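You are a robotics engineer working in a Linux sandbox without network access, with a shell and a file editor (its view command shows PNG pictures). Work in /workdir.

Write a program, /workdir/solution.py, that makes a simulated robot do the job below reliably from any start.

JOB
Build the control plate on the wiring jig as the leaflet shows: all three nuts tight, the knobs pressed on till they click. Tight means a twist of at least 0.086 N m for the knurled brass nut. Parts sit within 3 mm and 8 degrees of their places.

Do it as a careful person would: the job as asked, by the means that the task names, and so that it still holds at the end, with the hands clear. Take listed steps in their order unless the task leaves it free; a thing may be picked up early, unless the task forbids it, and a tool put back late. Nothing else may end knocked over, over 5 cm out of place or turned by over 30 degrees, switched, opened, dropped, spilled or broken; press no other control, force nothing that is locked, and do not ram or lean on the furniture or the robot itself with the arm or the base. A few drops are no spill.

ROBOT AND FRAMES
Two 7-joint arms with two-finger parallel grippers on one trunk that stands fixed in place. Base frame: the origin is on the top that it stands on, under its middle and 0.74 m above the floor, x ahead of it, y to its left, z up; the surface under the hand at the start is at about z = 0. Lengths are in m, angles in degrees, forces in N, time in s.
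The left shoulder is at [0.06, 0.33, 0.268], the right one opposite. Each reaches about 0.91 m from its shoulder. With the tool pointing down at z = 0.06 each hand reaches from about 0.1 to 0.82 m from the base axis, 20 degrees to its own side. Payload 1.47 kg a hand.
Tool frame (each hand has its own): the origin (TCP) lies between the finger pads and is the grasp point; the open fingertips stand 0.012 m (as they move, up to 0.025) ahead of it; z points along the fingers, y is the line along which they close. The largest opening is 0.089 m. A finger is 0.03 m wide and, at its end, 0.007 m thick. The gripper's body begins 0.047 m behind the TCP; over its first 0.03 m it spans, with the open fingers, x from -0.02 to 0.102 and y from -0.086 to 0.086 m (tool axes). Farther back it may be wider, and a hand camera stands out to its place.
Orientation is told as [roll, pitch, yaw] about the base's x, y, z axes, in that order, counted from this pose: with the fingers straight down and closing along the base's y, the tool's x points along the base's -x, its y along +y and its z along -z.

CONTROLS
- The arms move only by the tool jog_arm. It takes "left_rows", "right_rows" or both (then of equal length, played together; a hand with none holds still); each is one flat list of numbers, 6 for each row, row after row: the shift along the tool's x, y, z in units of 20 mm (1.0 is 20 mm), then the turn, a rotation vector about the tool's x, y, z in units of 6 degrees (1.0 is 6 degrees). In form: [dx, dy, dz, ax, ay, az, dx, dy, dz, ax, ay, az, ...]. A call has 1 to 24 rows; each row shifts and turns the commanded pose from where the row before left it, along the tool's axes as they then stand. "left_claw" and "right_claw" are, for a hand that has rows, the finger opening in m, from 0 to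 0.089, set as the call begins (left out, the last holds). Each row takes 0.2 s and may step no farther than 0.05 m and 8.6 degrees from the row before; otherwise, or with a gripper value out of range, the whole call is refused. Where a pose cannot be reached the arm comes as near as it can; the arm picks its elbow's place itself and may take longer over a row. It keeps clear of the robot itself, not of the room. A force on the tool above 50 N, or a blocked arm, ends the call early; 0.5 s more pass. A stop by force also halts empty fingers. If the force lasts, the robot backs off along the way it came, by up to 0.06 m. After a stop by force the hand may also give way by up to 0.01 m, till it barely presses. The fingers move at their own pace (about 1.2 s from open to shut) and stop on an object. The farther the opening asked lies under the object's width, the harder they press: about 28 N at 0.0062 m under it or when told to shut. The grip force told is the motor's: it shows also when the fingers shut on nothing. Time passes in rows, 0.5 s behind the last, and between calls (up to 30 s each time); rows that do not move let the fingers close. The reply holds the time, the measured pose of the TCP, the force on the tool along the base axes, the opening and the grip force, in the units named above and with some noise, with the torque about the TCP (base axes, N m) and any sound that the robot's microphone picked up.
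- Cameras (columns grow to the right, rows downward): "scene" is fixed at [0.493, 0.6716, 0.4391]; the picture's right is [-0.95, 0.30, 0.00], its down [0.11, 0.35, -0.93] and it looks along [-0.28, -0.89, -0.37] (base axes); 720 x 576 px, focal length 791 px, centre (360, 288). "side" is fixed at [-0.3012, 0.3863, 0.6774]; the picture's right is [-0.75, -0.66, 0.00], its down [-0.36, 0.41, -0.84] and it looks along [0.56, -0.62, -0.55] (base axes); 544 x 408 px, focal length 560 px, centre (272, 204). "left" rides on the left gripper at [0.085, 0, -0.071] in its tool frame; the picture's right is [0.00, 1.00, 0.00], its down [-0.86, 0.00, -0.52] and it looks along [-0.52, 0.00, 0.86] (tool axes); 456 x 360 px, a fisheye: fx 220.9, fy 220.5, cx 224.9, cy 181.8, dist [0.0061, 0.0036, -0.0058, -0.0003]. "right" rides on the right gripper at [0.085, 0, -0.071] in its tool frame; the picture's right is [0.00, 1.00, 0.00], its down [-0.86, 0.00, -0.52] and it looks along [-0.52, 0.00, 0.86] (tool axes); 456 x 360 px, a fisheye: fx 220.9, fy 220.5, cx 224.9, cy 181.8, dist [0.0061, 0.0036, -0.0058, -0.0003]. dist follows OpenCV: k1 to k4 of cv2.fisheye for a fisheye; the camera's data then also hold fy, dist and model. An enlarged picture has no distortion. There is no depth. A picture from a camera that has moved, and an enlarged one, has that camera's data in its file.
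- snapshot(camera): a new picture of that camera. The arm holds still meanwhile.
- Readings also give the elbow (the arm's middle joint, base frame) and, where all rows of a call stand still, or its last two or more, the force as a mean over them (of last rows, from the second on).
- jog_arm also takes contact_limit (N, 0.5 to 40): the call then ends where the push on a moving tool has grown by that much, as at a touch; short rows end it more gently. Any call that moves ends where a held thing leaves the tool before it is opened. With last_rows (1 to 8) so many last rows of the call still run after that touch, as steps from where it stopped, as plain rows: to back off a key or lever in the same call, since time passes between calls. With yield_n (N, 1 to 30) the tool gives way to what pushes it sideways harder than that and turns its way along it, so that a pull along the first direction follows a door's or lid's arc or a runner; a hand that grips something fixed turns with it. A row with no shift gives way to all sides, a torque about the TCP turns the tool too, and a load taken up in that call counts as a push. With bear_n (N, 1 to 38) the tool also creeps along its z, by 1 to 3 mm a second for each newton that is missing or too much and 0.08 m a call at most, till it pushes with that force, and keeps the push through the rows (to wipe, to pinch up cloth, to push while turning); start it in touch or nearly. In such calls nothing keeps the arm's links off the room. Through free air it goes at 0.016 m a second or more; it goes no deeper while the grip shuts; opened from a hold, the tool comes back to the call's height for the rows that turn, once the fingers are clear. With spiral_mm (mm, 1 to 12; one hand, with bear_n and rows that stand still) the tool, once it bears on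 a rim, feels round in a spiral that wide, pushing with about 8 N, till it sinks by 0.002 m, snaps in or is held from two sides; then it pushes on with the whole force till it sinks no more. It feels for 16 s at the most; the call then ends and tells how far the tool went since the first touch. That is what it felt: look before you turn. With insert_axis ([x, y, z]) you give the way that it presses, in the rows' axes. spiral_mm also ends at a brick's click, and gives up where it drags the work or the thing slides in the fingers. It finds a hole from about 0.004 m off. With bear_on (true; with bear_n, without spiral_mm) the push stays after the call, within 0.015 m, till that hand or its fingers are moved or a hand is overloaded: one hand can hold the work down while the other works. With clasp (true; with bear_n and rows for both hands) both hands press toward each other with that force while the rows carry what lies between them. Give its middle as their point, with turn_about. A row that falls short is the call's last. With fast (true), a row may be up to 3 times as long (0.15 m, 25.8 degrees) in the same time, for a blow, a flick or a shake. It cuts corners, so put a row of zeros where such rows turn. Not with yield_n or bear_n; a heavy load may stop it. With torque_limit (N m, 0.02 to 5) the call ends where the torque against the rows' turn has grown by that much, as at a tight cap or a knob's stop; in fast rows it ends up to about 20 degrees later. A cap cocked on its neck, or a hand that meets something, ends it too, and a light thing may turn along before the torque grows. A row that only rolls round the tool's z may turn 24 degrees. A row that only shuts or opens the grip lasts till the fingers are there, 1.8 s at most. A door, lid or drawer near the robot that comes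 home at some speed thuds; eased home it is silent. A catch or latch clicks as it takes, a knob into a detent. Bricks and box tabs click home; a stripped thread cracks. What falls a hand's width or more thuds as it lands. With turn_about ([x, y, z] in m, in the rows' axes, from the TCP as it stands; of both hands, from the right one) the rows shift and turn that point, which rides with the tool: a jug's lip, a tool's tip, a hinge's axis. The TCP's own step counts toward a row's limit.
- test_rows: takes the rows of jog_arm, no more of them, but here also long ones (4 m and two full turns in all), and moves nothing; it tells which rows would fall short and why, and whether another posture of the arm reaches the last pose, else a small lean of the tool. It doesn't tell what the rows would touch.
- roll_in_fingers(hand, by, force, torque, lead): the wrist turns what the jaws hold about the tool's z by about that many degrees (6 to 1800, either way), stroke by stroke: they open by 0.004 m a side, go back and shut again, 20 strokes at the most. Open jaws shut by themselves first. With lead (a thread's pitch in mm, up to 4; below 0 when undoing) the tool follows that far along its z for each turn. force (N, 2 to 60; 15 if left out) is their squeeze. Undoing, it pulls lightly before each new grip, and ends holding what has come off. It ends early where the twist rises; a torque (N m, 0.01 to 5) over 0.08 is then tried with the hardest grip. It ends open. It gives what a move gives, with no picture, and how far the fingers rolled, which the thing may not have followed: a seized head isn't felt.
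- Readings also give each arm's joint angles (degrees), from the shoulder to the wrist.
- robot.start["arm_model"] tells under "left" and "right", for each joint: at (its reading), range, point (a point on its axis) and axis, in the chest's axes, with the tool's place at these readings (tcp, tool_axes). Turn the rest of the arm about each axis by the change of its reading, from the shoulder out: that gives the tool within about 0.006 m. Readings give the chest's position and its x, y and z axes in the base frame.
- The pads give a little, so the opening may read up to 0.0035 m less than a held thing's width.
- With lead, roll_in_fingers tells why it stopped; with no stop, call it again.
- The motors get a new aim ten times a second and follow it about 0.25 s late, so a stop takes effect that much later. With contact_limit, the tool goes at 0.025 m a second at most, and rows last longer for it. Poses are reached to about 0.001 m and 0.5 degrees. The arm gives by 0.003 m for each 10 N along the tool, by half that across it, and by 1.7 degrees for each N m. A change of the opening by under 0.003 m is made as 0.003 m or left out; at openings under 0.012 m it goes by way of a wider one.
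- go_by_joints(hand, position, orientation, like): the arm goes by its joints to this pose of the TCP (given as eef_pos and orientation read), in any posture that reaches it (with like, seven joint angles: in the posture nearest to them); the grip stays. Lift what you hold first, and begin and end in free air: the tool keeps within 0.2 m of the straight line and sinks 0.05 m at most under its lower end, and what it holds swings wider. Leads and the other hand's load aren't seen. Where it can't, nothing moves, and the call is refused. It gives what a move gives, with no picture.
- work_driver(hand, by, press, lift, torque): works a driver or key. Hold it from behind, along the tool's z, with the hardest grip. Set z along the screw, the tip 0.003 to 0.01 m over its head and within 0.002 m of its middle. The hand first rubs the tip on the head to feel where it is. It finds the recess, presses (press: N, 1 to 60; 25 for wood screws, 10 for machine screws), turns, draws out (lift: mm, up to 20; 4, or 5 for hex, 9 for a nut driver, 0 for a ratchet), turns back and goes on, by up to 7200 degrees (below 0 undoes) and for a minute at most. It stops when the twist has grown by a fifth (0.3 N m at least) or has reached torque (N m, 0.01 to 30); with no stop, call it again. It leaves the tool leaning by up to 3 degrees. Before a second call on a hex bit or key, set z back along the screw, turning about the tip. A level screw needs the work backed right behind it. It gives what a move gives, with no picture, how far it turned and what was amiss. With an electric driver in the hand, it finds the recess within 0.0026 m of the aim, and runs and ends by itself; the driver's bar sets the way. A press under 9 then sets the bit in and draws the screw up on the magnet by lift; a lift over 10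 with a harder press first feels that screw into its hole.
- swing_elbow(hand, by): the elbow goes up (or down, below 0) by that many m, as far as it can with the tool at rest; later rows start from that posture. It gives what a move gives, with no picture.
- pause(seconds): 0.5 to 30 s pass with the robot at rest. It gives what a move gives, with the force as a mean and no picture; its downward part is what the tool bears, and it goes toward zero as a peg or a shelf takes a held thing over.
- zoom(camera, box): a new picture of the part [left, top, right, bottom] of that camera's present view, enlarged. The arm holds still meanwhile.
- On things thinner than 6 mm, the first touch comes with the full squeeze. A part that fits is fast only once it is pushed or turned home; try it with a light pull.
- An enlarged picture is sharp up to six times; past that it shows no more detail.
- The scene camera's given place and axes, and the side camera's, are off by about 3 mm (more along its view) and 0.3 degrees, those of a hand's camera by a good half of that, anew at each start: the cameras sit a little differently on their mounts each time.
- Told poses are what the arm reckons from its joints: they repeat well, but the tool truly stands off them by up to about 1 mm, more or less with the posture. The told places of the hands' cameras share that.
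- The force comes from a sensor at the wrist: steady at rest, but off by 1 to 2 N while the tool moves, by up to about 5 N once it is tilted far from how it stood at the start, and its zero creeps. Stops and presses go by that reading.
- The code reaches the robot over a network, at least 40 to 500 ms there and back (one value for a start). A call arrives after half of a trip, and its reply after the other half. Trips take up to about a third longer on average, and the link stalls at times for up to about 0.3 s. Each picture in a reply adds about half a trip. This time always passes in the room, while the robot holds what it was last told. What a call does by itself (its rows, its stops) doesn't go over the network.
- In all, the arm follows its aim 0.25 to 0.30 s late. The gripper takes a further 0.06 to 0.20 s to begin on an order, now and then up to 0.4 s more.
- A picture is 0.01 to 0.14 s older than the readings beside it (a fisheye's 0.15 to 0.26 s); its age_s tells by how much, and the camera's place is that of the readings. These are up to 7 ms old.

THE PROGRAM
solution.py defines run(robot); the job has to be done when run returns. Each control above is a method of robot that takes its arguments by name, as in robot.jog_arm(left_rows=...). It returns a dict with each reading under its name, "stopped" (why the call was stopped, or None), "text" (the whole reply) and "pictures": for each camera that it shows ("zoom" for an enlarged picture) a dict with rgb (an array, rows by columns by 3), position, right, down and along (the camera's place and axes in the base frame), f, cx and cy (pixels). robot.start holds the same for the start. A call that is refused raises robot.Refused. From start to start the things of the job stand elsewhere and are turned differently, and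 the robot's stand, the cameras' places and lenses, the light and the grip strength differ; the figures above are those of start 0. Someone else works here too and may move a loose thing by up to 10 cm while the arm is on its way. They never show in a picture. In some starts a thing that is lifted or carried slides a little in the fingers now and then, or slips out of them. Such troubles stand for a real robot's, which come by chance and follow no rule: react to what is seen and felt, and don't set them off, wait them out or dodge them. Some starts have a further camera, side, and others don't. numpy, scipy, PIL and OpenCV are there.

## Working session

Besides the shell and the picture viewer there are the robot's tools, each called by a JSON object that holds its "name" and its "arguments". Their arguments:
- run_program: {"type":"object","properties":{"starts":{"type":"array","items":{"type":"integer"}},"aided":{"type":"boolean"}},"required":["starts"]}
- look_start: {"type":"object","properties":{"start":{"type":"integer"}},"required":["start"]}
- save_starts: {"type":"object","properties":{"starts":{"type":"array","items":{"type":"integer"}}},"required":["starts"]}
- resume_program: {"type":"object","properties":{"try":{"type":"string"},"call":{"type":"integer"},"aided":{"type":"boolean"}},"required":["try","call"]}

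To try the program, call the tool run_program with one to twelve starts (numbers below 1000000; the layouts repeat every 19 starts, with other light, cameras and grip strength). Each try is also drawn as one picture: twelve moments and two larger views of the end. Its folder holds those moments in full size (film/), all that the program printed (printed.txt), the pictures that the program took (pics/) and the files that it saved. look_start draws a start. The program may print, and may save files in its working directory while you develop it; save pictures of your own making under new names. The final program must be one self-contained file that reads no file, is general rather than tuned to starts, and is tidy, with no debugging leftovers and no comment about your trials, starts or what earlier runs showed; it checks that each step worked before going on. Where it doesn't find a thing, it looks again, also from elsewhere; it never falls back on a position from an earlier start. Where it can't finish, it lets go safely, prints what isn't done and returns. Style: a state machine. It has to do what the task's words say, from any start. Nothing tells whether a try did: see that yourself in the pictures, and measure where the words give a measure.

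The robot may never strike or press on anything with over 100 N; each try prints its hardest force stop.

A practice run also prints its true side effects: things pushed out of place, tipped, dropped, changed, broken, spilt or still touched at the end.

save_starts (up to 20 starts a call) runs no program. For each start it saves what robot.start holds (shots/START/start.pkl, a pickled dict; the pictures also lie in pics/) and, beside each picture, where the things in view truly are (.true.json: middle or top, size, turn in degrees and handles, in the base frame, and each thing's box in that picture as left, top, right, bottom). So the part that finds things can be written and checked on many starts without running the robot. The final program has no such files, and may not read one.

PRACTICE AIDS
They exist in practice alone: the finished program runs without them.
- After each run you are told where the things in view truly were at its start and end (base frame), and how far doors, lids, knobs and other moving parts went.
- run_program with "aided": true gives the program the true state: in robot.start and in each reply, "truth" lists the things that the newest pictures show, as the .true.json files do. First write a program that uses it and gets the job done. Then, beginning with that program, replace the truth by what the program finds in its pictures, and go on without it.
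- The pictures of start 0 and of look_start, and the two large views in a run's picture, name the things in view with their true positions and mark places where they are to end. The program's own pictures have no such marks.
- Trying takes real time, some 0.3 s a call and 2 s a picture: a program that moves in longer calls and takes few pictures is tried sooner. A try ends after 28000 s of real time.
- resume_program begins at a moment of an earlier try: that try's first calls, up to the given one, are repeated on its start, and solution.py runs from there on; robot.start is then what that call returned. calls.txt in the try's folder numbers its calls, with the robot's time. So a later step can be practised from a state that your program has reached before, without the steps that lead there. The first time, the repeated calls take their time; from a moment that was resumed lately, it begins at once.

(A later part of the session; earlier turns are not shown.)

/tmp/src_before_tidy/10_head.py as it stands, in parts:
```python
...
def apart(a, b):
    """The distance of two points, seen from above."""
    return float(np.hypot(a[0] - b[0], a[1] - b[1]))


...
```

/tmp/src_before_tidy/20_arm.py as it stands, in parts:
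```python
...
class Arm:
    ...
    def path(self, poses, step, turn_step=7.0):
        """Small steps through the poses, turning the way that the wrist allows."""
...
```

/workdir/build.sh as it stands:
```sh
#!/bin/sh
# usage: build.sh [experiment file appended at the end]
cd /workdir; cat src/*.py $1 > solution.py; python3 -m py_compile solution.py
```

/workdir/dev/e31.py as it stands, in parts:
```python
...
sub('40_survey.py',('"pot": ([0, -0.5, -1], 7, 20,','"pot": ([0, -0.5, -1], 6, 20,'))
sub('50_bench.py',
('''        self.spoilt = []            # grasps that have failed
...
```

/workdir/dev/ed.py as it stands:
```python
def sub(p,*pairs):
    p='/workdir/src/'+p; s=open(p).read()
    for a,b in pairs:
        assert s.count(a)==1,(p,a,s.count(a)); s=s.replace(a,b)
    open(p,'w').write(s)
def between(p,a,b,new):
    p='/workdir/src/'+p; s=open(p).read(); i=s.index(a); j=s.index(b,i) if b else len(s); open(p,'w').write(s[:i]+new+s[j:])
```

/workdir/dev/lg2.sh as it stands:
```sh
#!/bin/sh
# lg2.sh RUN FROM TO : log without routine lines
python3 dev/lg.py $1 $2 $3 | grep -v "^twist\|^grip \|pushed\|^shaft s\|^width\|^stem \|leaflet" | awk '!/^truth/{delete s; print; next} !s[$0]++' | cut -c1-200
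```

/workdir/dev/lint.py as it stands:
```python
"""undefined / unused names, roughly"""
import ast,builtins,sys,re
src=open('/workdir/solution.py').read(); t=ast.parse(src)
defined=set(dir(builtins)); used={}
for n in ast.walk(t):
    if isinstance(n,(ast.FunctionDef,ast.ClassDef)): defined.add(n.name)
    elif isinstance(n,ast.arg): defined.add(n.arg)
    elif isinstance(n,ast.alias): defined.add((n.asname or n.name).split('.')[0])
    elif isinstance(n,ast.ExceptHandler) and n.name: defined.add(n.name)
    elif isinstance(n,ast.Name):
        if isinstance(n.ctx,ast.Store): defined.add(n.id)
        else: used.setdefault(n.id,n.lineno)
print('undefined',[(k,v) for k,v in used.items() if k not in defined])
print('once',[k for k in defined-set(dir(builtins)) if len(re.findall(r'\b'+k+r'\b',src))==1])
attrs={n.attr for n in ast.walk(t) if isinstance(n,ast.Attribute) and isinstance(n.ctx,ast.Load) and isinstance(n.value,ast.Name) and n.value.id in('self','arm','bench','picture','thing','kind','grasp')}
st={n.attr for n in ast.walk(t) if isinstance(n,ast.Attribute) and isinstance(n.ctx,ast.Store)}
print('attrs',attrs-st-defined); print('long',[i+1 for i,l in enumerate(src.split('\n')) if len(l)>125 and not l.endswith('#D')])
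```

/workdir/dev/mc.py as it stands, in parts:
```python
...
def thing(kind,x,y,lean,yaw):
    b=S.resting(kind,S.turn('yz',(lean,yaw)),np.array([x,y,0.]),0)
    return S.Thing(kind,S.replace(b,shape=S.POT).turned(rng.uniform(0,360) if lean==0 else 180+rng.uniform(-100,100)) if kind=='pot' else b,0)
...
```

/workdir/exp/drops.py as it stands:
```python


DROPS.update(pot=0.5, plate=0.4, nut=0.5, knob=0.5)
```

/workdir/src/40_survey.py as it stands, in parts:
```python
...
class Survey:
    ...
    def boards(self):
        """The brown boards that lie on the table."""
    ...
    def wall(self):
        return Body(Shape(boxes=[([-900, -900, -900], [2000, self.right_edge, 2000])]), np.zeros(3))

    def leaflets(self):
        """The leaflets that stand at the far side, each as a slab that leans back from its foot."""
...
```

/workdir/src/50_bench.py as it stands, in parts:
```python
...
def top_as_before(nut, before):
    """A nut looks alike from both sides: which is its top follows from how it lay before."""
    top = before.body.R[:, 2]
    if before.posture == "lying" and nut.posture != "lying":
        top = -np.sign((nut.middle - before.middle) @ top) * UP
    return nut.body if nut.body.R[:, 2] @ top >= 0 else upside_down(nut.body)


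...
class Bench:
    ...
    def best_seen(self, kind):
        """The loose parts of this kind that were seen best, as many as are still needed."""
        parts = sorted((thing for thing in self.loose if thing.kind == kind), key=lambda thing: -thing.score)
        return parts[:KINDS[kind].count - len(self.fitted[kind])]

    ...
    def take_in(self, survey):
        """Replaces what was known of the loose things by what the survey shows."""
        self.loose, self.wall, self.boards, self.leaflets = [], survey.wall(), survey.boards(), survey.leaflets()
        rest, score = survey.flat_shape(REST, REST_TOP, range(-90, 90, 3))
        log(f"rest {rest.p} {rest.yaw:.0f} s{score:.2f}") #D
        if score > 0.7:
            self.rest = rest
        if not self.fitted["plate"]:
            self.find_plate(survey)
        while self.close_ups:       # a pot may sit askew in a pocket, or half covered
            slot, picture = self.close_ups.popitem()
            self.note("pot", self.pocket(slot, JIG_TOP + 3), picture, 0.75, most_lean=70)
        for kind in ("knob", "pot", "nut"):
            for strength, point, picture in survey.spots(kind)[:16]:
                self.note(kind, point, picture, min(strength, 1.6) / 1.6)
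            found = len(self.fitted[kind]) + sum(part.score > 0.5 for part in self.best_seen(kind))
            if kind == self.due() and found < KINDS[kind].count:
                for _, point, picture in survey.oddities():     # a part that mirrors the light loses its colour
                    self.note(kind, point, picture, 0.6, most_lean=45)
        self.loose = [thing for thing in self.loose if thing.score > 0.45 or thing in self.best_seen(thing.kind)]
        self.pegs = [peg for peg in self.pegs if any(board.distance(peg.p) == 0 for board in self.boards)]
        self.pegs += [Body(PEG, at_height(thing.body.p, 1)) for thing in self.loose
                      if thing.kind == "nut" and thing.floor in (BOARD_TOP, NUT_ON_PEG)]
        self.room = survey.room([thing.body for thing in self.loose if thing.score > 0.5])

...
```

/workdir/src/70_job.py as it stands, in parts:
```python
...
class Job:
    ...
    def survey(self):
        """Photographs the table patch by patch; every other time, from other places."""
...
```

{"name": "run_program", "arguments": {"starts": [93,94,95,96,97,98,99,100,101,102,103,104]}}

```text
start 93: the program ran to its end; ended at 1050 s after 763 calls; force stops 0; side effects: none; picture: runs/066_start93/film.png
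truly, at the start (base frame, m): control pot middle [0.213, -0.063, 0.017], turned -68.0 degrees; control pot middle [0.403, 0.225, 0.017], turned 134.0 degrees; control pot middle [0.226, -0.114, 0.017], turned -1.0 degrees; control plate middle [0.429, -0.049, 0.015], turned -88.0 degrees; knurled brass nut middle [0.367, -0.208, 0.024], turned 83.0 degrees; black dome knob middle [0.437, -0.269, 0.023], turned -95.0 degrees; knurled brass nut middle [0.416, -0.214, 0.024], turned 83.0 degrees; black dome knob middle [0.496, -0.064, 0.009], turned -135.0 degrees; knurled brass nut middle [0.466, -0.22, 0.024], turned 83.0 degrees; black dome knob middle [0.164, -0.119, 0.009], turned 29.0 degrees; plate rest middle [0.429, -0.049, 0.007], turned -88.0 degrees; control plate leaflet middle [0.619, -0.07, 0.133], turned -90.0 degrees; knob board middle [0.413, -0.242, 0.013], turned -97.0 degrees; pole piece middle [0.394, 0.296, 0.021], turned -90.0 degrees; pole piece middle [0.362, 0.296, 0.021], turned -90.0 degrees; pole piece middle [0.33, 0.296, 0.021], turned -90.0 degrees
truly, at the end (base frame, m): control pot middle [0.3, -0.025, 0.03], turned -93.0 degrees; control pot middle [0.299, -0.115, 0.03], turned -92.0 degrees; control pot middle [0.3, -0.071, 0.03], turned -92.0 degrees; control plate middle [0.305, -0.071, 0.028], turned -90.0 degrees; knurled brass nut middle [0.305, -0.071, 0.032], turned 84.0 degrees; black dome knob middle [0.304, -0.115, 0.046], turned -95.0 degrees; knurled brass nut middle [0.305, -0.026, 0.032], turned -56.0 degrees; black dome knob middle [0.305, -0.026, 0.046], turned -74.0 degrees; knurled brass nut middle [0.304, -0.115, 0.032], turned -62.0 degrees; black dome knob middle [0.305, -0.071, 0.046], turned 44.0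 degrees; plate rest middle [0.429, -0.049, 0.007], turned -88.0 degrees; knob board middle [0.413, -0.242, 0.013], turned -97.0 degrees; control plate leaflet middle [0.619, -0.07, 0.133], turned -90.0 degrees; pole piece middle [0.298, 0.296, 0.021], turned -90.0 degrees; pole piece middle [0.266, 0.296, 0.021], turned -90.0 degrees; pole piece middle [0.33, 0.296, 0.021], turned -90.0 degrees
Trouble in approach: the pot is not at [400. 222.   7.]
The control plate is built.

start 94: the program ran to its end; ended at 1114 s after 753 calls; force stops 0; side effects: none; picture: runs/066_start94/film.png
truly, at the start (base frame, m): control pot middle [0.318, 0.058, 0.017], turned -112.0 degrees; control pot middle [0.267, 0.19, 0.017], turned -52.0 degrees; control pot middle [0.445, 0.164, 0.017], turned 84.0 degrees; control plate middle [0.385, -0.06, 0.015], turned -86.0 degrees; knurled brass nut middle [0.168, -0.239, 0.024], turned 93.0 degrees; black dome knob middle [0.288, -0.308, 0.023], turned 55.0 degrees; knurled brass nut middle [0.218, -0.236, 0.024], turned 93.0 degrees; black dome knob middle [0.432, -0.23, 0.009], turned -106.0 degrees; knurled brass nut middle [0.268, -0.234, 0.024], turned 93.0 degrees; black dome knob middle [0.498, 0.002, 0.009], turned 111.0 degrees; control plate leaflet middle [0.619, -0.07, 0.133], turned -90.0 degrees; plate rest middle [0.385, -0.06, 0.007], turned -86.0 degrees; knob board middle [0.22, -0.264, 0.013], turned -87.0 degrees; pole piece middle [0.394, 0.296, 0.021], turned -90.0 degrees; pole piece middle [0.362, 0.296, 0.021], turned -90.0 degrees; pole piece middle [0.33, 0.296, 0.021], turned -90.0 degrees
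truly, at the end (base frame, m): control pot middle [0.299, -0.07, 0.03], turned -91.0 degrees; control pot middle [0.299, -0.025, 0.03], turned -92.0 degrees; control pot middle [0.299, -0.115, 0.03], turned -91.0 degrees; control plate middle [0.304, -0.071, 0.028], turned -90.0 degrees; knurled brass nut middle [0.304, -0.115, 0.032], turned -19.0 degrees; black dome knob middle [0.304, -0.115, 0.046], turned 71.0 degrees; knurled brass nut middle [0.304, -0.025, 0.032], turned -30.0 degrees; black dome knob middle [0.304, -0.07, 0.046], turned -106.0 degrees; knurled brass nut middle [0.304, -0.07, 0.032], turned 105.0 degrees; black dome knob middle [0.304, -0.025, 0.046], turned -172.0 degrees; plate rest middle [0.385, -0.06, 0.007], turned -86.0 degrees; knob board middle [0.22, -0.264, 0.013], turned -87.0 degrees; control plate leaflet middle [0.619, -0.07, 0.133], turned -90.0 degrees; pole piece middle [0.298, 0.296, 0.021], turned -90.0 degrees; pole piece middle [0.266, 0.296, 0.021], turned -90.0 degrees; pole piece middle [0.33, 0.296, 0.021], turned -90.0 degrees
The control plate is built.

start 95: the program ran to its end; ended at 1120 s after 1148 calls; force stops 0; side effects: none; picture: runs/066_start95/film.png
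truly, at the start (base frame, m): control pot middle [0.162, -0.144, 0.017], turned 150.0 degrees; control pot middle [0.438, 0.035, 0.017], turned 178.0 degrees; control pot middle [0.362, 0.151, 0.017], turned 81.0 degrees; control plate middle [0.387, -0.115, 0.015], turned -85.0 degrees; knurled brass nut middle [0.18, -0.25, 0.024], turned 91.0 degrees; black dome knob middle [0.416, -0.124, 0.009], turned -134.0 degrees; knurled brass nut middle [0.229, -0.249, 0.024], turned 91.0 degrees; black dome knob middle [0.46, -0.348, 0.009], turned -23.0 degrees; knurled brass nut middle [0.279, -0.249, 0.024], turned 91.0 degrees; black dome knob middle [0.18, -0.089, 0.009], turned 29.0 degrees; control plate leaflet middle [0.603, -0.174, 0.133], turned -88.0 degrees; plate rest middle [0.387, -0.115, 0.007], turned -85.0 degrees; knob board middle [0.23, -0.277, 0.013], turned -89.0 degrees; pole piece middle [0.394, 0.296, 0.021], turned -90.0 degrees; pole piece middle [0.362, 0.296, 0.021], turned -90.0 degrees; pole piece middle [0.33, 0.296, 0.021], turned -90.0 degrees
truly, at the end (base frame, m): control pot middle [0.301, -0.025, 0.03], turned -91.0 degrees; control pot middle [0.301, -0.07, 0.03], turned -91.0 degrees; control pot middle [0.3, -0.115, 0.03], turned -92.0 degrees; control plate middle [0.305, -0.071, 0.028], turned -90.0 degrees; knurled brass nut middle [0.305, -0.115, 0.032], turned 78.0 degrees; black dome knob middle [0.306, -0.025, 0.046], turned 135.0 degrees; knurled brass nut middle [0.306, -0.025, 0.032], turned 33.0 degrees; black dome knob middle [0.305, -0.115, 0.046], turned 81.0 degrees; knurled brass nut middle [0.306, -0.071, 0.032], turned 104.0 degrees; black dome knob middle [0.306, -0.071, 0.046], turned 44.0 degrees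; plate rest middle [0.387, -0.115, 0.007], turned -85.0 degrees; pole piece middle [0.298, 0.296, 0.021], turned -90.0 degrees; pole piece middle [0.266, 0.296, 0.021], turned -90.0 degrees; pole piece middle [0.33, 0.296, 0.021], turned -90.0 degrees; knob board middle [0.23, -0.277, 0.013], turned -89.0 degrees; pole piece middle [0.362, 0.296, 0.021], turned -90.0 degrees
Trouble in set_down: there is no place to put the nut
The control plate is built.

start 96: the program ran to its end; ended at 1412 s after 806 calls; force stops 0; side effects: none; picture: runs/066_start96/film.png
truly, at the start (base frame, m): control pot middle [0.378, 0.194, 0.017], turned 52.0 degrees; control pot middle [0.274, 0.169, 0.017], turned 87.0 degrees; control pot middle [0.104, 0.114, 0.017], turned -168.0 degrees; control plate middle [0.4, -0.093, 0.015], turned -82.0 degrees; knurled brass nut middle [0.178, -0.247, 0.024], turned 87.0 degrees; black dome knob middle [0.227, -0.285, 0.023], turned -147.0 degrees; knurled brass nut middle [0.228, -0.25, 0.024], turned 87.0 degrees; black dome knob middle [0.428, 0.036, 0.009], turned 29.0 degrees; knurled brass nut middle [0.278, -0.252, 0.024], turned 87.0 degrees; black dome knob middle [0.246, -0.135, 0.009], turned 102.0 degrees; control plate leaflet middle [0.61, -0.045, 0.133], turned -94.0 degrees; plate rest middle [0.4, -0.093, 0.007], turned -82.0 degrees; knob board middle [0.226, -0.278, 0.013], turned -93.0 degrees; pole piece middle [0.394, 0.296, 0.021], turned -90.0 degrees; pole piece middle [0.362, 0.296, 0.021], turned -90.0 degrees; pole piece middle [0.33, 0.296, 0.021], turned -90.0 degrees
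truly, at the end (base frame, m): control pot middle [0.299, -0.115, 0.03], turned -94.0 degrees; control pot middle [0.3, -0.07, 0.03], turned -93.0 degrees; control pot middle [0.3, -0.025, 0.03], turned -92.0 degrees; control plate middle [0.304, -0.071, 0.028], turned -90.0 degrees; knurled brass nut middle [0.304, -0.116, 0.032], turned -45.0 degrees; black dome knob middle [0.304, -0.116, 0.046], turned -73.0 degrees; knurled brass nut middle [0.305, -0.025, 0.032], turned -37.0 degrees; black dome knob middle [0.305, -0.025, 0.046], turned 36.0 degrees; knurled brass nut middle [0.305, -0.07, 0.032], turned 103.0 degrees; black dome knob middle [0.305, -0.07, 0.046], turned -168.0 degrees; plate rest middle [0.4, -0.093, 0.007], turned -82.0 degrees; control plate leaflet middle [0.61, -0.045, 0.133], turned -94.0 degrees; pole piece middle [0.298, 0.296, 0.021], turned -90.0 degrees; pole piece middle [0.266, 0.296, 0.021], turned -90.0 degrees; pole piece middle [0.33, 0.296, 0.021], turned -90.0 degrees; knob board middle [0.226, -0.278, 0.013], turned -93.0 degrees
The control plate is built.

start 97: the program ran to its end; ended at 1021 s after 752 calls; force stops 0; side effects: none; picture: runs/066_start97/film.png
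truly, at the start (base frame, m): control pot middle [0.189, 0.064, 0.017], turned 96.0 degrees; control pot middle [0.28, 0.113, 0.017], turned -38.0 degrees; control pot middle [0.351, 0.098, 0.017], turned 17.0 degrees; control plate middle [0.401, -0.08, 0.015], turned -97.0 degrees; knurled brass nut middle [0.21, -0.218, 0.024], turned 62.0 degrees; black dome knob middle [0.415, -0.391, 0.009], turned 142.0 degrees; knurled brass nut middle [0.254, -0.242, 0.024], turned 62.0 degrees; black dome knob middle [0.168, -0.081, 0.009], turned -66.0 degrees; knurled brass nut middle [0.297, -0.266, 0.024], turned 62.0 degrees; black dome knob middle [0.422, 0.011, 0.009], turned 149.0 degrees; control plate leaflet middle [0.583, -0.059, 0.133], turned -91.0 degrees; plate rest middle [0.401, -0.08, 0.007], turned -97.0 degrees; knob board middle [0.24, -0.267, 0.013], turned -118.0 degrees; pole piece middle [0.394, 0.296, 0.021], turned -90.0 degrees; pole piece middle [0.362, 0.296, 0.021], turned -90.0 degrees; pole piece middle [0.33, 0.296, 0.021], turned -90.0 degrees
truly, at the end (base frame, m): control pot middle [0.299, -0.025, 0.03], turned -91.0 degrees; control pot middle [0.299, -0.115, 0.03], turned -90.0 degrees; control pot middle [0.3, -0.07, 0.03], turned -91.0 degrees; control plate middle [0.305, -0.071, 0.028], turned -90.0 degrees; knurled brass nut middle [0.304, -0.025, 0.032], turned -43.0 degrees; black dome knob middle [0.304, -0.115, 0.046], turned 112.0 degrees; knurled brass nut middle [0.305, -0.071, 0.032], turned 75.0 degrees; black dome knob middle [0.305, -0.071, 0.046], turned -51.0 degrees; knurled brass nut middle [0.304, -0.115, 0.032], turned -54.0 degrees; black dome knob middle [0.304, -0.025, 0.046], turned 72.0 degrees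; plate rest middle [0.4, -0.08, 0.007], turned -97.0 degrees; control plate leaflet middle [0.583, -0.059, 0.133], turned -91.0 degrees; knob board middle [0.24, -0.267, 0.013], turned -119.0 degrees; pole piece middle [0.298, 0.296, 0.021], turned -90.0 degrees; pole piece middle [0.266, 0.296, 0.021], turned -90.0 degrees; pole piece middle [0.33, 0.296, 0.021], turned -90.0 degrees
The control plate is built.

start 98: the program ran to its end; ended at 1114 s after 771 calls; force stops 0; side effects: none; picture: runs/066_start98/film.png
truly, at the start (base frame, m): control pot middle [0.285, 0.051, 0.017], turned 150.0 degrees; control pot middle [0.294, 0.17, 0.017], turned 45.0 degrees; control pot middle [0.386, 0.171, 0.017], turned -154.0 degrees; control plate middle [0.41, -0.025, 0.015], turned -67.0 degrees; knurled brass nut middle [0.296, -0.284, 0.024], turned 92.0 degrees; black dome knob middle [0.183, -0.271, 0.009], turned 71.0 degrees; knurled brass nut middle [0.346, -0.283, 0.024], turned 92.0 degrees; black dome knob middle [0.376, 0.064, 0.009], turned 150.0 degrees; knurled brass nut middle [0.396, -0.282, 0.024], turned 92.0 degrees; black dome knob middle [0.37, -0.042, 0.009], turned -160.0 degrees; knob board middle [0.347, -0.311, 0.013], turned -88.0 degrees; plate rest middle [0.41, -0.024, 0.007], turned -67.0 degrees; control plate leaflet middle [0.596, -0.051, 0.133], turned -95.0 degrees; pole piece middle [0.394, 0.296, 0.021], turned -90.0 degrees; pole piece middle [0.362, 0.296, 0.021], turned -90.0 degrees; pole piece middle [0.33, 0.296, 0.021], turned -90.0 degrees
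truly, at the end (base frame, m): control pot middle [0.3, -0.025, 0.03], turned -89.0 degrees; control pot middle [0.301, -0.071, 0.03], turned -91.0 degrees; control pot middle [0.3, -0.115, 0.03], turned -90.0 degrees; control plate middle [0.305, -0.07, 0.028], turned -90.0 degrees; knurled brass nut middle [0.306, -0.071, 0.032], turned 96.0 degrees; black dome knob middle [0.305, -0.115, 0.046], turned 10.0 degrees; knurled brass nut middle [0.305, -0.025, 0.032], turned -37.0 degrees; black dome knob middle [0.305, -0.025, 0.046], turned 105.0 degrees; knurled brass nut middle [0.305, -0.115, 0.032], turned -6.0 degrees; black dome knob middle [0.306, -0.071, 0.046], turned 126.0 degrees; plate rest middle [0.41, -0.024, 0.007], turned -67.0 degrees; control plate leaflet middle [0.596, -0.051, 0.133], turned -95.0 degrees; pole piece middle [0.298, 0.296, 0.021], turned -90.0 degrees; pole piece middle [0.266, 0.296, 0.021], turned -90.0 degrees; pole piece middle [0.33, 0.296, 0.021], turned -90.0 degrees; pole piece middle [0.362, 0.296, 0.021], turned -90.0 degrees
The control plate is built.

start 99: the program ran to its end; ended at 1030 s after 694 calls; force stops 0; side effects: none; picture: runs/066_start99/film.png
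truly, at the start (base frame, m): control pot middle [0.268, 0.165, 0.017], turned -82.0 degrees; control pot middle [0.172, -0.018, 0.017], turned 83.0 degrees; control pot middle [0.248, -0.062, 0.017], turned 180.0 degrees; control plate middle [0.416, -0.038, 0.015], turned -104.0 degrees; knurled brass nut middle [0.281, -0.227, 0.024], turned 60.0 degrees; black dome knob middle [0.348, -0.315, 0.023], turned -63.0 degrees; knurled brass nut middle [0.324, -0.253, 0.024], turned 60.0 degrees; black dome knob middle [0.392, 0.097, 0.009], turned -61.0 degrees; knurled brass nut middle [0.368, -0.278, 0.024], turned 60.0 degrees; black dome knob middle [0.465, -0.33, 0.009], turned -113.0 degrees; control plate leaflet middle [0.584, -0.088, 0.133], turned -89.0 degrees; plate rest middle [0.416, -0.038, 0.007], turned -104.0 degrees; knob board middle [0.31, -0.277, 0.013], turned -120.0 degrees
truly, at the end (base frame, m): control pot middle [0.299, -0.115, 0.03], turned -91.0 degrees; control pot middle [0.299, -0.025, 0.03], turned -91.0 degrees; control pot middle [0.3, -0.07, 0.03], turned -91.0 degrees; control plate middle [0.305, -0.071, 0.028], turned -90.0 degrees; knurled brass nut middle [0.305, -0.07, 0.033], turned 138.0 degrees; black dome knob middle [0.305, -0.07, 0.046], turned -63.0 degrees; knurled brass nut middle [0.304, -0.025, 0.032], turned -93.0 degrees; black dome knob middle [0.304, -0.025, 0.046], turned 179.0 degrees; knurled brass nut middle [0.304, -0.115, 0.032], turned -71.0 degrees; black dome knob middle [0.304, -0.115, 0.046], turned -144.0 degrees; plate rest middle [0.416, -0.038, 0.007], turned -104.0 degrees; control plate leaflet middle [0.584, -0.088, 0.133], turned -89.0 degrees; knob board middle [0.31, -0.277, 0.013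], turned -120.0 degrees; pole piece middle [0.298, 0.296, 0.021], turned -90.0 degrees; pole piece middle [0.266, 0.296, 0.021], turned -90.0 degrees; pole piece middle [0.33, 0.296, 0.021], turned -90.0 degrees
The control plate is built.

start 100: the program ran to its end; ended at 984 s after 732 calls; force stops 0; side effects: none; picture: runs/066_start100/film.png
truly, at the start (base frame, m): control pot middle [0.154, -0.137, 0.017], turned 107.0 degrees; control pot middle [0.106, -0.025, 0.017], turned -54.0 degrees; control pot middle [0.224, -0.08, 0.017], turned 34.0 degrees; control plate middle [0.389, -0.02, 0.015], turned -92.0 degrees; knurled brass nut middle [0.318, -0.284, 0.024], turned 93.0 degrees; black dome knob middle [0.264, -0.354, 0.009], turned -102.0 degrees; knurled brass nut middle [0.368, -0.282, 0.024], turned 93.0 degrees; black dome knob middle [0.218, -0.009, 0.009], turned -177.0 degrees; knurled brass nut middle [0.418, -0.28, 0.024], turned 93.0 degrees; black dome knob middle [0.218, -0.325, 0.009], turned -79.0 degrees; plate rest middle [0.389, -0.02, 0.007], turned -92.0 degrees; control plate leaflet middle [0.614, -0.168, 0.133], turned -86.0 degrees; knob board middle [0.369, -0.31, 0.013], turned -87.0 degrees; pole piece middle [0.394, 0.296, 0.021], turned -90.0 degrees; pole piece middle [0.362, 0.296, 0.021], turned -90.0 degrees
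truly, at the end (base frame, m): control pot middle [0.299, -0.025, 0.03], turned -93.0 degrees; control pot middle [0.297, -0.115, 0.03], turned -93.0 degrees; control pot middle [0.298, -0.07, 0.03], turned -92.0 degrees; control plate middle [0.303, -0.071, 0.028], turned -90.0 degrees; knurled brass nut middle [0.303, -0.07, 0.032], turned 105.0 degrees; black dome knob middle [0.304, -0.025, 0.046], turned -88.0 degrees; knurled brass nut middle [0.304, -0.025, 0.032], turned -43.0 degrees; black dome knob middle [0.303, -0.07, 0.046], turned -178.0 degrees; knurled brass nut middle [0.302, -0.115, 0.032], turned -38.0 degrees; black dome knob middle [0.302, -0.115, 0.046], turned -34.0 degrees; plate rest middle [0.389, -0.02, 0.007], turned -92.0 degrees; pole piece middle [0.298, 0.296, 0.021], turned -90.0 degrees; pole piece middle [0.266, 0.296, 0.021], turned -90.0 degrees; pole piece middle [0.33, 0.296, 0.021], turned -90.0 degrees; pole piece middle [0.362, 0.296, 0.021], turned -90.0 degrees; pole piece middle [0.394, 0.296, 0.021], turned -90.0 degrees
The control plate is built.

start 101: the program ran to its end; ended at 1277 s after 868 calls; force stops 0; side effects: none; picture: runs/066_start101/film.png
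truly, at the start (base frame, m): control pot middle [0.285, 0.074, 0.017], turned 142.0 degrees; control pot middle [0.364, -0.004, 0.017], turned 34.0 degrees; control pot middle [0.305, 0.18, 0.017], turned -45.0 degrees; control plate middle [0.441, -0.017, 0.015], turned -94.0 degrees; knurled brass nut middle [0.302, -0.305, 0.024], turned 115.0 degrees; black dome knob middle [0.476, -0.144, 0.009], turned -98.0 degrees; knurled brass nut middle [0.347, -0.284, 0.024], turned 115.0 degrees; black dome knob middle [0.199, -0.231, 0.009], turned 141.0 degrees; knurled brass nut middle [0.392, -0.263, 0.024], turned 115.0 degrees; black dome knob middle [0.372, -0.083, 0.009], turned -41.0 degrees; control plate leaflet middle [0.606, -0.095, 0.133], turned -89.0 degrees; plate rest middle [0.441, -0.017, 0.007], turned -94.0 degrees; knob board middle [0.359, -0.309, 0.013], turned -65.0 degrees; pole piece middle [0.394, 0.296, 0.021], turned -90.0 degrees; pole piece middle [0.362, 0.296, 0.021], turned -90.0 degrees; pole piece middle [0.33, 0.296, 0.021], turned -90.0 degrees
truly, at the end (base frame, m): control pot middle [0.298, -0.07, 0.03], turned -92.0 degrees; control pot middle [0.298, -0.115, 0.03], turned -92.0 degrees; control pot middle [0.299, -0.025, 0.03], turned -92.0 degrees; control plate middle [0.304, -0.07, 0.028], turned -90.0 degrees; knurled brass nut middle [0.303, -0.115, 0.032], turned -4.0 degrees; black dome knob middle [0.304, -0.025, 0.046], turned -54.0 degrees; knurled brass nut middle [0.304, -0.025, 0.032], turned -25.0 degrees; black dome knob middle [0.303, -0.115, 0.046], turned 158.0 degrees; knurled brass nut middle [0.303, -0.071, 0.032], turned 93.0 degrees; black dome knob middle [0.303, -0.071, 0.046], turned -101.0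 degrees; plate rest middle [0.441, -0.017, 0.007], turned -94.0 degrees; control plate leaflet middle [0.606, -0.095, 0.133], turned -89.0 degrees; pole piece middle [0.298, 0.296, 0.021], turned -90.0 degrees; pole piece middle [0.266, 0.296, 0.021], turned -90.0 degrees; pole piece middle [0.33, 0.296, 0.021], turned -90.0 degrees; pole piece middle [0.362, 0.296, 0.021], turned -90.0 degrees
Trouble in fit_pot: the left arm was stopped: stopped in row 23 (left hand): the held thing left the tool; the commanded pose is now the measured one
Trouble in fit_pot: the left arm was stopped: stopped in row 9 (left hand): the held thing left the tool; the commanded pose is now the measured one
The control plate is built.

start 102: the program ran to its end; ended at 1045 s after 762 calls; force stops 0; side effects: none; picture: runs/066_start102/film.png
truly, at the start (base frame, m): control pot middle [0.314, -0.038, 0.017], turned 76.0 degrees; control pot middle [0.16, 0.06, 0.017], turned 48.0 degrees; control pot middle [0.155, -0.166, 0.017], turned -120.0 degrees; control plate middle [0.339, -0.189, 0.015], turned -96.0 degrees; knurled brass nut middle [0.208, -0.36, 0.024], turned 90.0 degrees; black dome knob middle [0.329, -0.285, 0.009], turned -100.0 degrees; knurled brass nut middle [0.258, -0.36, 0.024], turned 90.0 degrees; black dome knob middle [0.18, -0.236, 0.009], turned -1.0 degrees; knurled brass nut middle [0.308, -0.36, 0.024], turned 90.0 degrees; black dome knob middle [0.426, -0.313, 0.009], turned -71.0 degrees; control plate leaflet middle [0.566, -0.22, 0.133], turned -89.0 degrees; plate rest middle [0.339, -0.189, 0.007], turned -96.0 degrees; knob board middle [0.258, -0.388, 0.013], turned -90.0 degrees; pole piece middle [0.344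, 0.196, 0.021], turned -90.0 degrees; pole piece middle [0.312, 0.196, 0.021], turned -90.0 degrees; pole piece middle [0.28, 0.196, 0.021], turned -90.0 degrees
truly, at the end (base frame, m): control pot middle [0.25, -0.125, 0.03], turned -92.0 degrees; control pot middle [0.25, -0.215, 0.03], turned -91.0 degrees; control pot middle [0.251, -0.171, 0.03], turned -92.0 degrees; control plate middle [0.255, -0.171, 0.028], turned -90.0 degrees; knurled brass nut middle [0.255, -0.125, 0.032], turned 6.0 degrees; black dome knob middle [0.256, -0.171, 0.046], turned -100.0 degrees; knurled brass nut middle [0.256, -0.171, 0.032], turned 91.0 degrees; black dome knob middle [0.255, -0.125, 0.046], turned -46.0 degrees; knurled brass nut middle [0.255, -0.215, 0.032], turned -3.0 degrees; black dome knob middle [0.255, -0.215, 0.046], turned -11.0 degrees; pole piece middle [0.28, 0.196, 0.021], turned -90.0 degrees; pole piece middle [0.312, 0.196, 0.021], turned -90.0 degrees; pole piece middle [0.248, 0.196, 0.021], turned -90.0 degrees; pole piece middle [0.344, 0.196, 0.021], turned -90.0 degrees; pole piece middle [0.216, 0.196, 0.021], turned -90.0 degrees; plate rest middle [0.339, -0.189, 0.007], turned -96.0 degrees
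The control plate is built.

start 103: the program ran to its end; ended at 2065 s after 1375 calls; force stops 0; side effects: none; picture: runs/066_start103/film.png
truly, at the start (base frame, m): control pot middle [0.216, -0.17, 0.017], turned -13.0 degrees; control pot middle [0.356, 0.189, 0.017], turned -131.0 degrees; control pot middle [0.409, -0.169, 0.017], turned -66.0 degrees; control plate middle [0.416, 0.009, 0.015], turned -77.0 degrees; knurled brass nut middle [0.332, -0.265, 0.024], turned 80.0 degrees; black dome knob middle [0.241, -0.357, 0.009], turned -157.0 degrees; knurled brass nut middle [0.381, -0.274, 0.024], turned 80.0 degrees; black dome knob middle [0.255, -0.02, 0.009], turned 41.0 degrees; knurled brass nut middle [0.431, -0.283, 0.024], turned 80.0 degrees; black dome knob middle [0.491, -0.249, 0.009], turned -27.0 degrees; control plate leaflet middle [0.623, -0.058, 0.133], turned -90.0 degrees; plate rest middle [0.416, 0.009, 0.007], turned -77.0 degrees; knob board middle [0.376, -0.301, 0.013], turned -100.0 degrees; pole piece middle [0.394, 0.296, 0.021], turned -90.0 degrees
truly, at the end (base frame, m): control pot middle [0.299, -0.07, 0.03], turned -92.0 degrees; control pot middle [0.299, -0.114, 0.03], turned -91.0 degrees; control pot middle [0.301, -0.025, 0.03], turned -90.0 degrees; control plate middle [0.305, -0.07, 0.028], turned -90.0 degrees; knurled brass nut middle [0.304, -0.07, 0.032], turned 61.0 degrees; black dome knob middle [0.304, -0.115, 0.046], turned -112.0 degrees; knurled brass nut middle [0.306, -0.025, 0.032], turned -114.0 degrees; black dome knob middle [0.304, -0.07, 0.046], turned -49.0 degrees; knurled brass nut middle [0.304, -0.115, 0.032], turned 90.0 degrees; black dome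 knob middle [0.306, -0.025, 0.046], turned -26.0 degrees; plate rest middle [0.416, 0.009, 0.007], turned -77.0 degrees; control plate leaflet middle [0.623, -0.058, 0.133], turned -90.0 degrees; pole piece middle [0.298, 0.296, 0.021], turned -90.0 degrees; pole piece middle [0.266, 0.296, 0.021], turned -90.0 degrees; pole piece middle [0.33, 0.296, 0.021], turned -90.0 degrees; pole piece middle [0.362, 0.296, 0.021], turned -90.0 degrees
Trouble in fit_nut: the left arm was stopped: stopped in row 17 (left hand): the held thing left the tool; the commanded pose is now the measured one
Trouble in set_down: the left arm was stopped: stopped in row 18 (left hand): the held thing left the tool; the commanded pose is now the measured one
Trouble in fit_nut: the left arm was stopped: stopped in row 14 (left hand): the held thing left the tool; the commanded pose is now the measured one
The control plate is built.

start 104: the program ran to its end; ended at 1181 s after 834 calls; force stops 0; side effects: none; picture: runs/066_start104/film.png
truly, at the start (base frame, m): control pot middle [0.379, 0.071, 0.017], turned 33.0 degrees; control pot middle [0.038, -0.108, 0.017], turned -110.0 degrees; control pot middle [0.192, -0.279, 0.017], turned -154.0 degrees; control plate middle [0.392, -0.138, 0.015], turned -98.0 degrees; knurled brass nut middle [0.336, -0.373, 0.024], turned 86.0 degrees; black dome knob middle [0.419, -0.441, 0.023], turned 4.0 degrees; knurled brass nut middle [0.386, -0.377, 0.024], turned 86.0 degrees; black dome knob middle [0.326, -0.282, 0.009], turned -163.0 degrees; knurled brass nut middle [0.436, -0.38, 0.024], turned 86.0 degrees; black dome knob middle [0.238, -0.41, 0.009], turned -159.0 degrees; control plate leaflet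 middle [0.591, -0.099, 0.133], turned -88.0 degrees; plate rest middle [0.392, -0.138, 0.007], turned -98.0 degrees; knob board middle [0.384, -0.405, 0.013], turned -94.0 degrees; pole piece middle [0.394, 0.196, 0.021], turned -90.0 degrees; pole piece middle [0.362, 0.196, 0.021], turned -90.0 degrees; pole piece middle [0.33, 0.196, 0.021], turned -90.0 degrees
truly, at the end (base frame, m): control pot middle [0.299, -0.17, 0.03], turned -94.0 degrees; control pot middle [0.299, -0.125, 0.03], turned -94.0 degrees; control pot middle [0.299, -0.215, 0.03], turned -93.0 degrees; control plate middle [0.304, -0.171, 0.028], turned -90.0 degrees; knurled brass nut middle [0.304, -0.171, 0.032], turned 98.0 degrees; black dome knob middle [0.304, -0.215, 0.046], turned 19.0 degrees; knurled brass nut middle [0.304, -0.126, 0.032], turned 70.0 degrees; black dome knob middle [0.304, -0.171, 0.046], turned -162.0 degrees; knurled brass nut middle [0.304, -0.215, 0.032], turned 36.0 degrees; black dome knob middle [0.304, -0.126, 0.046], turned -171.0 degrees; plate rest middle [0.392, -0.138, 0.007], turned -98.0 degrees; pole piece middle [0.298, 0.196, 0.021], turned -90.0 degrees; pole piece middle [0.266, 0.196, 0.021], turned -90.0 degrees; pole piece middle [0.33, 0.196, 0.021], turned -90.0 degrees; pole piece middle [0.362, 0.196, 0.021], turned -90.0 degrees; pole piece middle [0.394, 0.196, 0.021], turned -90.0 degrees
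The control plate is built.
```

```bash
cd /workdir; cat dev/lg3.sh; sh dev/lg3.sh 066_start95 | cut -c1-170 | grep -v "^plate up" | sed -n 1,200p | grep -n -B12 -A14 "no place"
```

```text
#!/bin/sh
# lg3.sh RUN [FROM TO] : only the unusual lines
sh dev/lg2.sh $1 ${2:-0} ${3:-99999} | grep -v "^boards\|^nut up\|^knob up\|posture \|^seated?\|^lowered\|rest \[\|^plate \[" | sed 's/\(open [0-9]*\)\.[0-9]*/\1/; s/ slide None//' | cut -c1-150
30-<fit_nut 310> held [0.1 -0.3 26.4] moved [-0.2 -0.3 -0.] lean 0.9 yaw 14.4 s0.92 [v018]
31-<tighten 329> shaft s0.81
32-<approach 427> grasp left nut [229.5 -248.8 47.6] yaw 150 tilt 0 open 25 cost 0.2
33-look nut lean 0 to 0 [230.1 -249.3 24.] moved [0.6 -0.5 0.] yaw 0 floor 21 s0.92 [v022]
34-grasp left nut [230.1 -249.3 47.6] yaw 150 tilt 0 open 25 cost 0.0
35-<take 434> at grasp off [-0.1 0.1 0.4]
36-<fit_nut 445> held [-0.7 -0.4 26.9] moved [-0.9 -0.4 -0.] lean 0.7 yaw -60.2 s0.94 [v023]
37-<tighten 467> shaft s0.85
38-<approach 562> grasp left nut [173. -253.1 49.5] yaw 210 tilt -12 open 25 cost 11.2
39-look nut lean 0 to 0 [180.3 -250.2 24.] moved [0.9 -0.7 0.] yaw 0 floor 21 s0.89 [v027]
40-grasp left nut [173.9 -253.9 49.5] yaw 210 tilt -12 open 25 cost 11.2
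41-<take 568> at grasp off [0.3 0.5 -2.7]
42:<set_down 578> TROUBLE in set_down: there is no place to put the nut
43-<recover 578> <set_down 632> set down at [420.8 99.1 2.4] lean 0 touch True
44-<recover 645> shaft s0.31
45-<approach 700> grasp left nut [421.8 99.5 26.6] yaw 45 tilt 0 open 25 cost 0.0
46-look nut lean 0 to 0 [421. 99.9 3.] moved [-0.8 0.4 0.] yaw 0 floor 0 s0.93 [v029]
47-grasp left nut [421. 99.9 26.6] yaw 45 tilt 0 open 25 cost 0.0
48-<take 723> at grasp off [0.3 -0.6 -0.4]
49-<fit_nut 736> held [1. -0.3 26.] moved [0.2 -0.3 0.] lean 0.6 yaw 44.8 s0.96 [v030]
50-<tighten 759> shaft s0.83
51-<straighten 855> seated? plate 0 off [-1.1 -0.7 -0.] lean 0.3 yaw 1.1 s0.85 [v034]
52-<approach 885> grasp left knob [180.7 -88.4 30.] yaw 75 tilt 0 open 28 cost 0.0
53-look knob lean 0 to 0 [180.5 -88.4 9.] moved [-0.2 0. 0.] yaw 0 floor 0 s0.81 [v036]
54-grasp left knob [180.5 -88.4 30.] yaw 75 tilt 0 open 28 cost 0.0
55-<take 890> at grasp off [-0.2 0.4 -0.1]
56-<fit_knob 903> held [0.7 -0.6 29.9] moved [0.4 -0.6 0.] lean 0.1 yaw 14.8 s0.87 [v037]
```

```bash
cd /workdir && for r in 96 103; do echo "== $r"; grep -h "^--- \|TROUBLE" runs/066_start$r/log.txt | sed 's/--- //; s/ \[[^]]*\]$//; s/ t=/@/' | cut -c1-60 | tr '\n' ' '; echo; done
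```

```text
== 96
prepare@0 survey@8 calibrate@55 take_stock@92 choose@92 approach@92 take@111 fit_pot@130 choose@230 approach@230 take@237 fit_pot@251 choose@298 approach@298 take@304 set_down@322 choose@339 approach@339 take@344 fit_pot@363 choose@426 straighten@426 choose@464 approach@464 take@470 fit_plate@482 choose@519 approach@519 take@527 fit_nut@544 choose@567 tighten@567 choose@681 approach@681 take@688 fit_nut@702 choose@732 tighten@732 choose@848 approach@848 take@854 set_down@869 choose@880 approach@880 take@885 fit_nut@897 choose@925 tighten@925 choose@1037 straighten@1037 choose@1080 approach@1080 take@1089 fit_knob@1102 choose@1128 press@1128 choose@1154 approach@1154 take@1167 set_down@1186 choose@1199 approach@1199 take@1206 set_down@1224 choose@1234 approach@1234 take@1239 fit_knob@1254 choose@1283 press@1283 choose@1303 approach@1303 take@1310 fit_knob@1324 choose@1351 press@1351 choose@1377 straighten@1377 choose@1408 retire@1408 
== 103
prepare@0 survey@7 calibrate@40 take_stock@69 choose@69 approach@69 take@85 fit_pot@96 choose@134 approach@134 take@139 fit_pot@152 choose@195 approach@195 take@199 fit_pot@210 choose@259 straighten@259 choose@268 approach@268 take@273 fit_plate@286 choose@306 approach@306 take@311 fit_nut@325 choose@364 tighten@364 choose@462 approach@462 take@467 fit_nut@477 TROUBLE in fit_nut: the left arm was stopped: stopped in row recover@481 survey@502 take_stock@544 choose@544 approach@544 take@557 fit_nut@568 choose@590 tighten@590 take_off@766 set_down@778 recover@789 survey@811 take_stock@853 choose@853 approach@853 take@868 fit_nut@877 choose@899 tighten@899 take_off@1075 set_down@1086 choose@1097 approach@1097 take@1103 set_down@1113 TROUBLE in set_down: the left arm was stopped: stopped in ro recover@1124 survey@1147 take_stock@1190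 choose@1190 approach@1190 take@1204 fit_nut@1215 choose@1236 tighten@1236 take_off@1415 set_down@1423 choose@1434 approach@1434 take@1440 set_down@1455 choose@1477 approach@1477 take@1482 set_down@1496 choose@1504 approach@1504 take@1509 fit_nut@1523 choose@1539 tighten@1539 choose@1635 approach@1635 take@1639 fit_nut@1650 TROUBLE in fit_nut: the left arm was stopped: stopped in row recover@1654 survey@1665 take_stock@1707 choose@1707 approach@1707 take@1721 fit_nut@1735 choose@1756 tighten@1756 choose@1855 straighten@1855 choose@1890 approach@1890 take@1897 fit_knob@1906 choose@1924 press@1924 choose@1946 approach@1946 take@1951 fit_knob@1961 choose@1985 press@1985 choose@2001 approach@2001 take@2006 fit_knob@2016 choose@2037 press@2037 choose@2058 straighten@2058 choose@2062 retire@2062 
```

```bash
cd /workdir && python3 - <<'E'
import sys; sys.path.insert(0,'dev')
from ed import *
sub('50_bench.py',
('''        self.loose, self.wall, self.boards, self.leaflets = [], survey.wall(), survey.boards(), survey.leaflets()
''','''        nuts_before = [thing for thing in self.loose if thing.kind == "nut"]
        self.loose, self.wall, self.boards, self.leaflets = [], survey.wall(), survey.boards(), survey.leaflets()
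'''),
('''        self.pegs = [peg for peg in self.pegs if''','''        for nut, before in product(self.best_seen("nut"), nuts_before):
            if apart(nut.middle, before.middle) < 10:
                nut.body = top_as_before(nut, before)
        self.pegs = [peg for peg in self.pegs if'''))
E
grep -n "def top_as_before" -A8 src/50_bench.py; sh dev/lg3.sh 066_start103 760 1530 | cut -c1-160 | grep -v "^plate up\|^knob"
```

```text
72:def top_as_before(nut, before):
73-    """A nut looks alike from both sides: which is its top follows from how it lay before."""
74-    top = before.body.R[:, 2]
75-    if before.posture == "lying" and nut.posture != "lying":
76-        top = -np.sign((nut.middle - before.middle) @ top) * UP
77-    return nut.body if nut.body.R[:, 2] @ top >= 0 else upside_down(nut.body)
78-
79-
80-def upside_down(nut):
<take_off 766> width 16.0
<set_down 778> set down at [181.2 -80.3 5.7] lean 180 touch True
<recover 789> shaft s0.38
<approach 853> grasp left nut [180.6 -79.8 26.6] yaw 0 tilt 0 open 25 cost 0.0
look nut lean 0 to 0 [181.4 -79.8 3.] moved [0.8 0. 0.] yaw 0 floor 0 s0.92 [v034]
grasp left nut [181.4 -79.8 26.6] yaw 0 tilt 0 open 25 cost 0.0
<take 868> at grasp off [0.1 -0.3 0.1]
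<fit_nut 877> held [-0.9 0.4 26.6] moved [-1.1 0.4 0.] lean 1.0 yaw 90.2 s0.94 [v035]
<tighten 899> shaft s0.63
<take_off 1075> width 16.0
<set_down 1086> set down at [179.7 -80.4 6.3] lean 180 touch True
<approach 1097> grasp left nut [176.1 -66.8 26.9] yaw 105 tilt 60.0 open 25 cost 0.0
look nut lean 0 to 0 [180.8 -78.4 3.] moved [1. 2. -0.] yaw 0 floor 0 s0.89 [v039]
grasp left nut [177.1 -64.9 26.9] yaw 105 tilt 60.0 open 25 cost 0.0
<take 1103> at grasp off [0.1 -1.1 -2.2]
<set_down 1113> move stopped in row 18 (left hand): the held thing left the tool; the commanded pose is now the measured one [153.1 -112. 52.1] [153.1
TROUBLE in set_down: the left arm was stopped: stopped in row 18 (left hand): the held thing left the tool; the commanded pose is now the measured one
<recover 1124> shaft s0.39
<approach 1190> grasp left nut [169.2 -101.8 26.6] yaw 0 tilt 0 open 25 cost 0.0
look nut lean 0 to 0 [169.4 -102.5 3.] moved [0.2 -0.7 0.] yaw 0 floor 0 s0.91 [v042]
grasp left nut [169.4 -102.5 26.6] yaw 0 tilt 0 open 25 cost 0.0
<take 1204> at grasp off [0.4 0.2 -0.3]
<fit_nut 1215> held [-0.3 -0.1 26.2] moved [-0.7 -0.1 0.] lean 0.8 yaw 89.9 s0.95 [v043]
<tighten 1236> shaft s0.62
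<take_off 1415> width 16.7
<set_down 1423> set down at [179.8 -79.7 6.1] lean 180 touch True
<approach 1434> grasp left nut [182.3 -65.9 26.9] yaw 80 tilt 60.0 open 25 cost 0.1
look nut lean 0 to 0 [179.7 -78.8 3.] moved [-0.1 0.9 -0.] yaw 0 floor 0 s0.91 [v047]
grasp left nut [183.4 -65.2 26.9] yaw 75 tilt 60.0 open 25 cost 0.0
<take 1440> at grasp off [0.4 0.5 -1.6]
<set_down 1455> set down at [157.4 -138.2 10.5] lean 100 touch True
<approach 1477> grasp left nut [172.4 -146.9 27.7] yaw -30 tilt 60.0 open 25 cost 0.6
look nut lean 90 to 148 [158.3 -140.1 7.9] moved [-1.7 -0.4 0.] yaw 144 floor 0 s0.90 [v048]
grasp left nut [170.6 -147.7 27.7] yaw -32 tilt 60.0 open 25 cost 0.6
<take 1482> at grasp off [0.3 0.5 -0.2]
<set_down 1496> set down at [158.4 -139.6 7.8] lean 10 touch True
<approach 1504> grasp left nut [158.9 -139.9 26.6] yaw 0 tilt 0 open 25 cost 0.1
look nut lean 0 to 0 [157.4 -139. 3.] moved [-1.4 0.9 0.] yaw 0 floor 0 s0.84 [v049]
grasp left nut [157.4 -139. 26.6] yaw 0 tilt 0 open 25 cost 0.0
<take 1509> at grasp off [0.3 -0.1 0.2]
<fit_nut 1523> held [-0.8 0.4 26.8] moved [-1.2 0.4 -0.] lean 0.9 yaw 89.8 s0.95 [v050]
```

```bash
cd /workdir && ./build.sh exp/drops.py && python3 dev/lint.py
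```

```text
undefined []
once ['fit_nut', 'fit_plate', 'fit_knob', 'fit_pot']
attrs set()
long []
```

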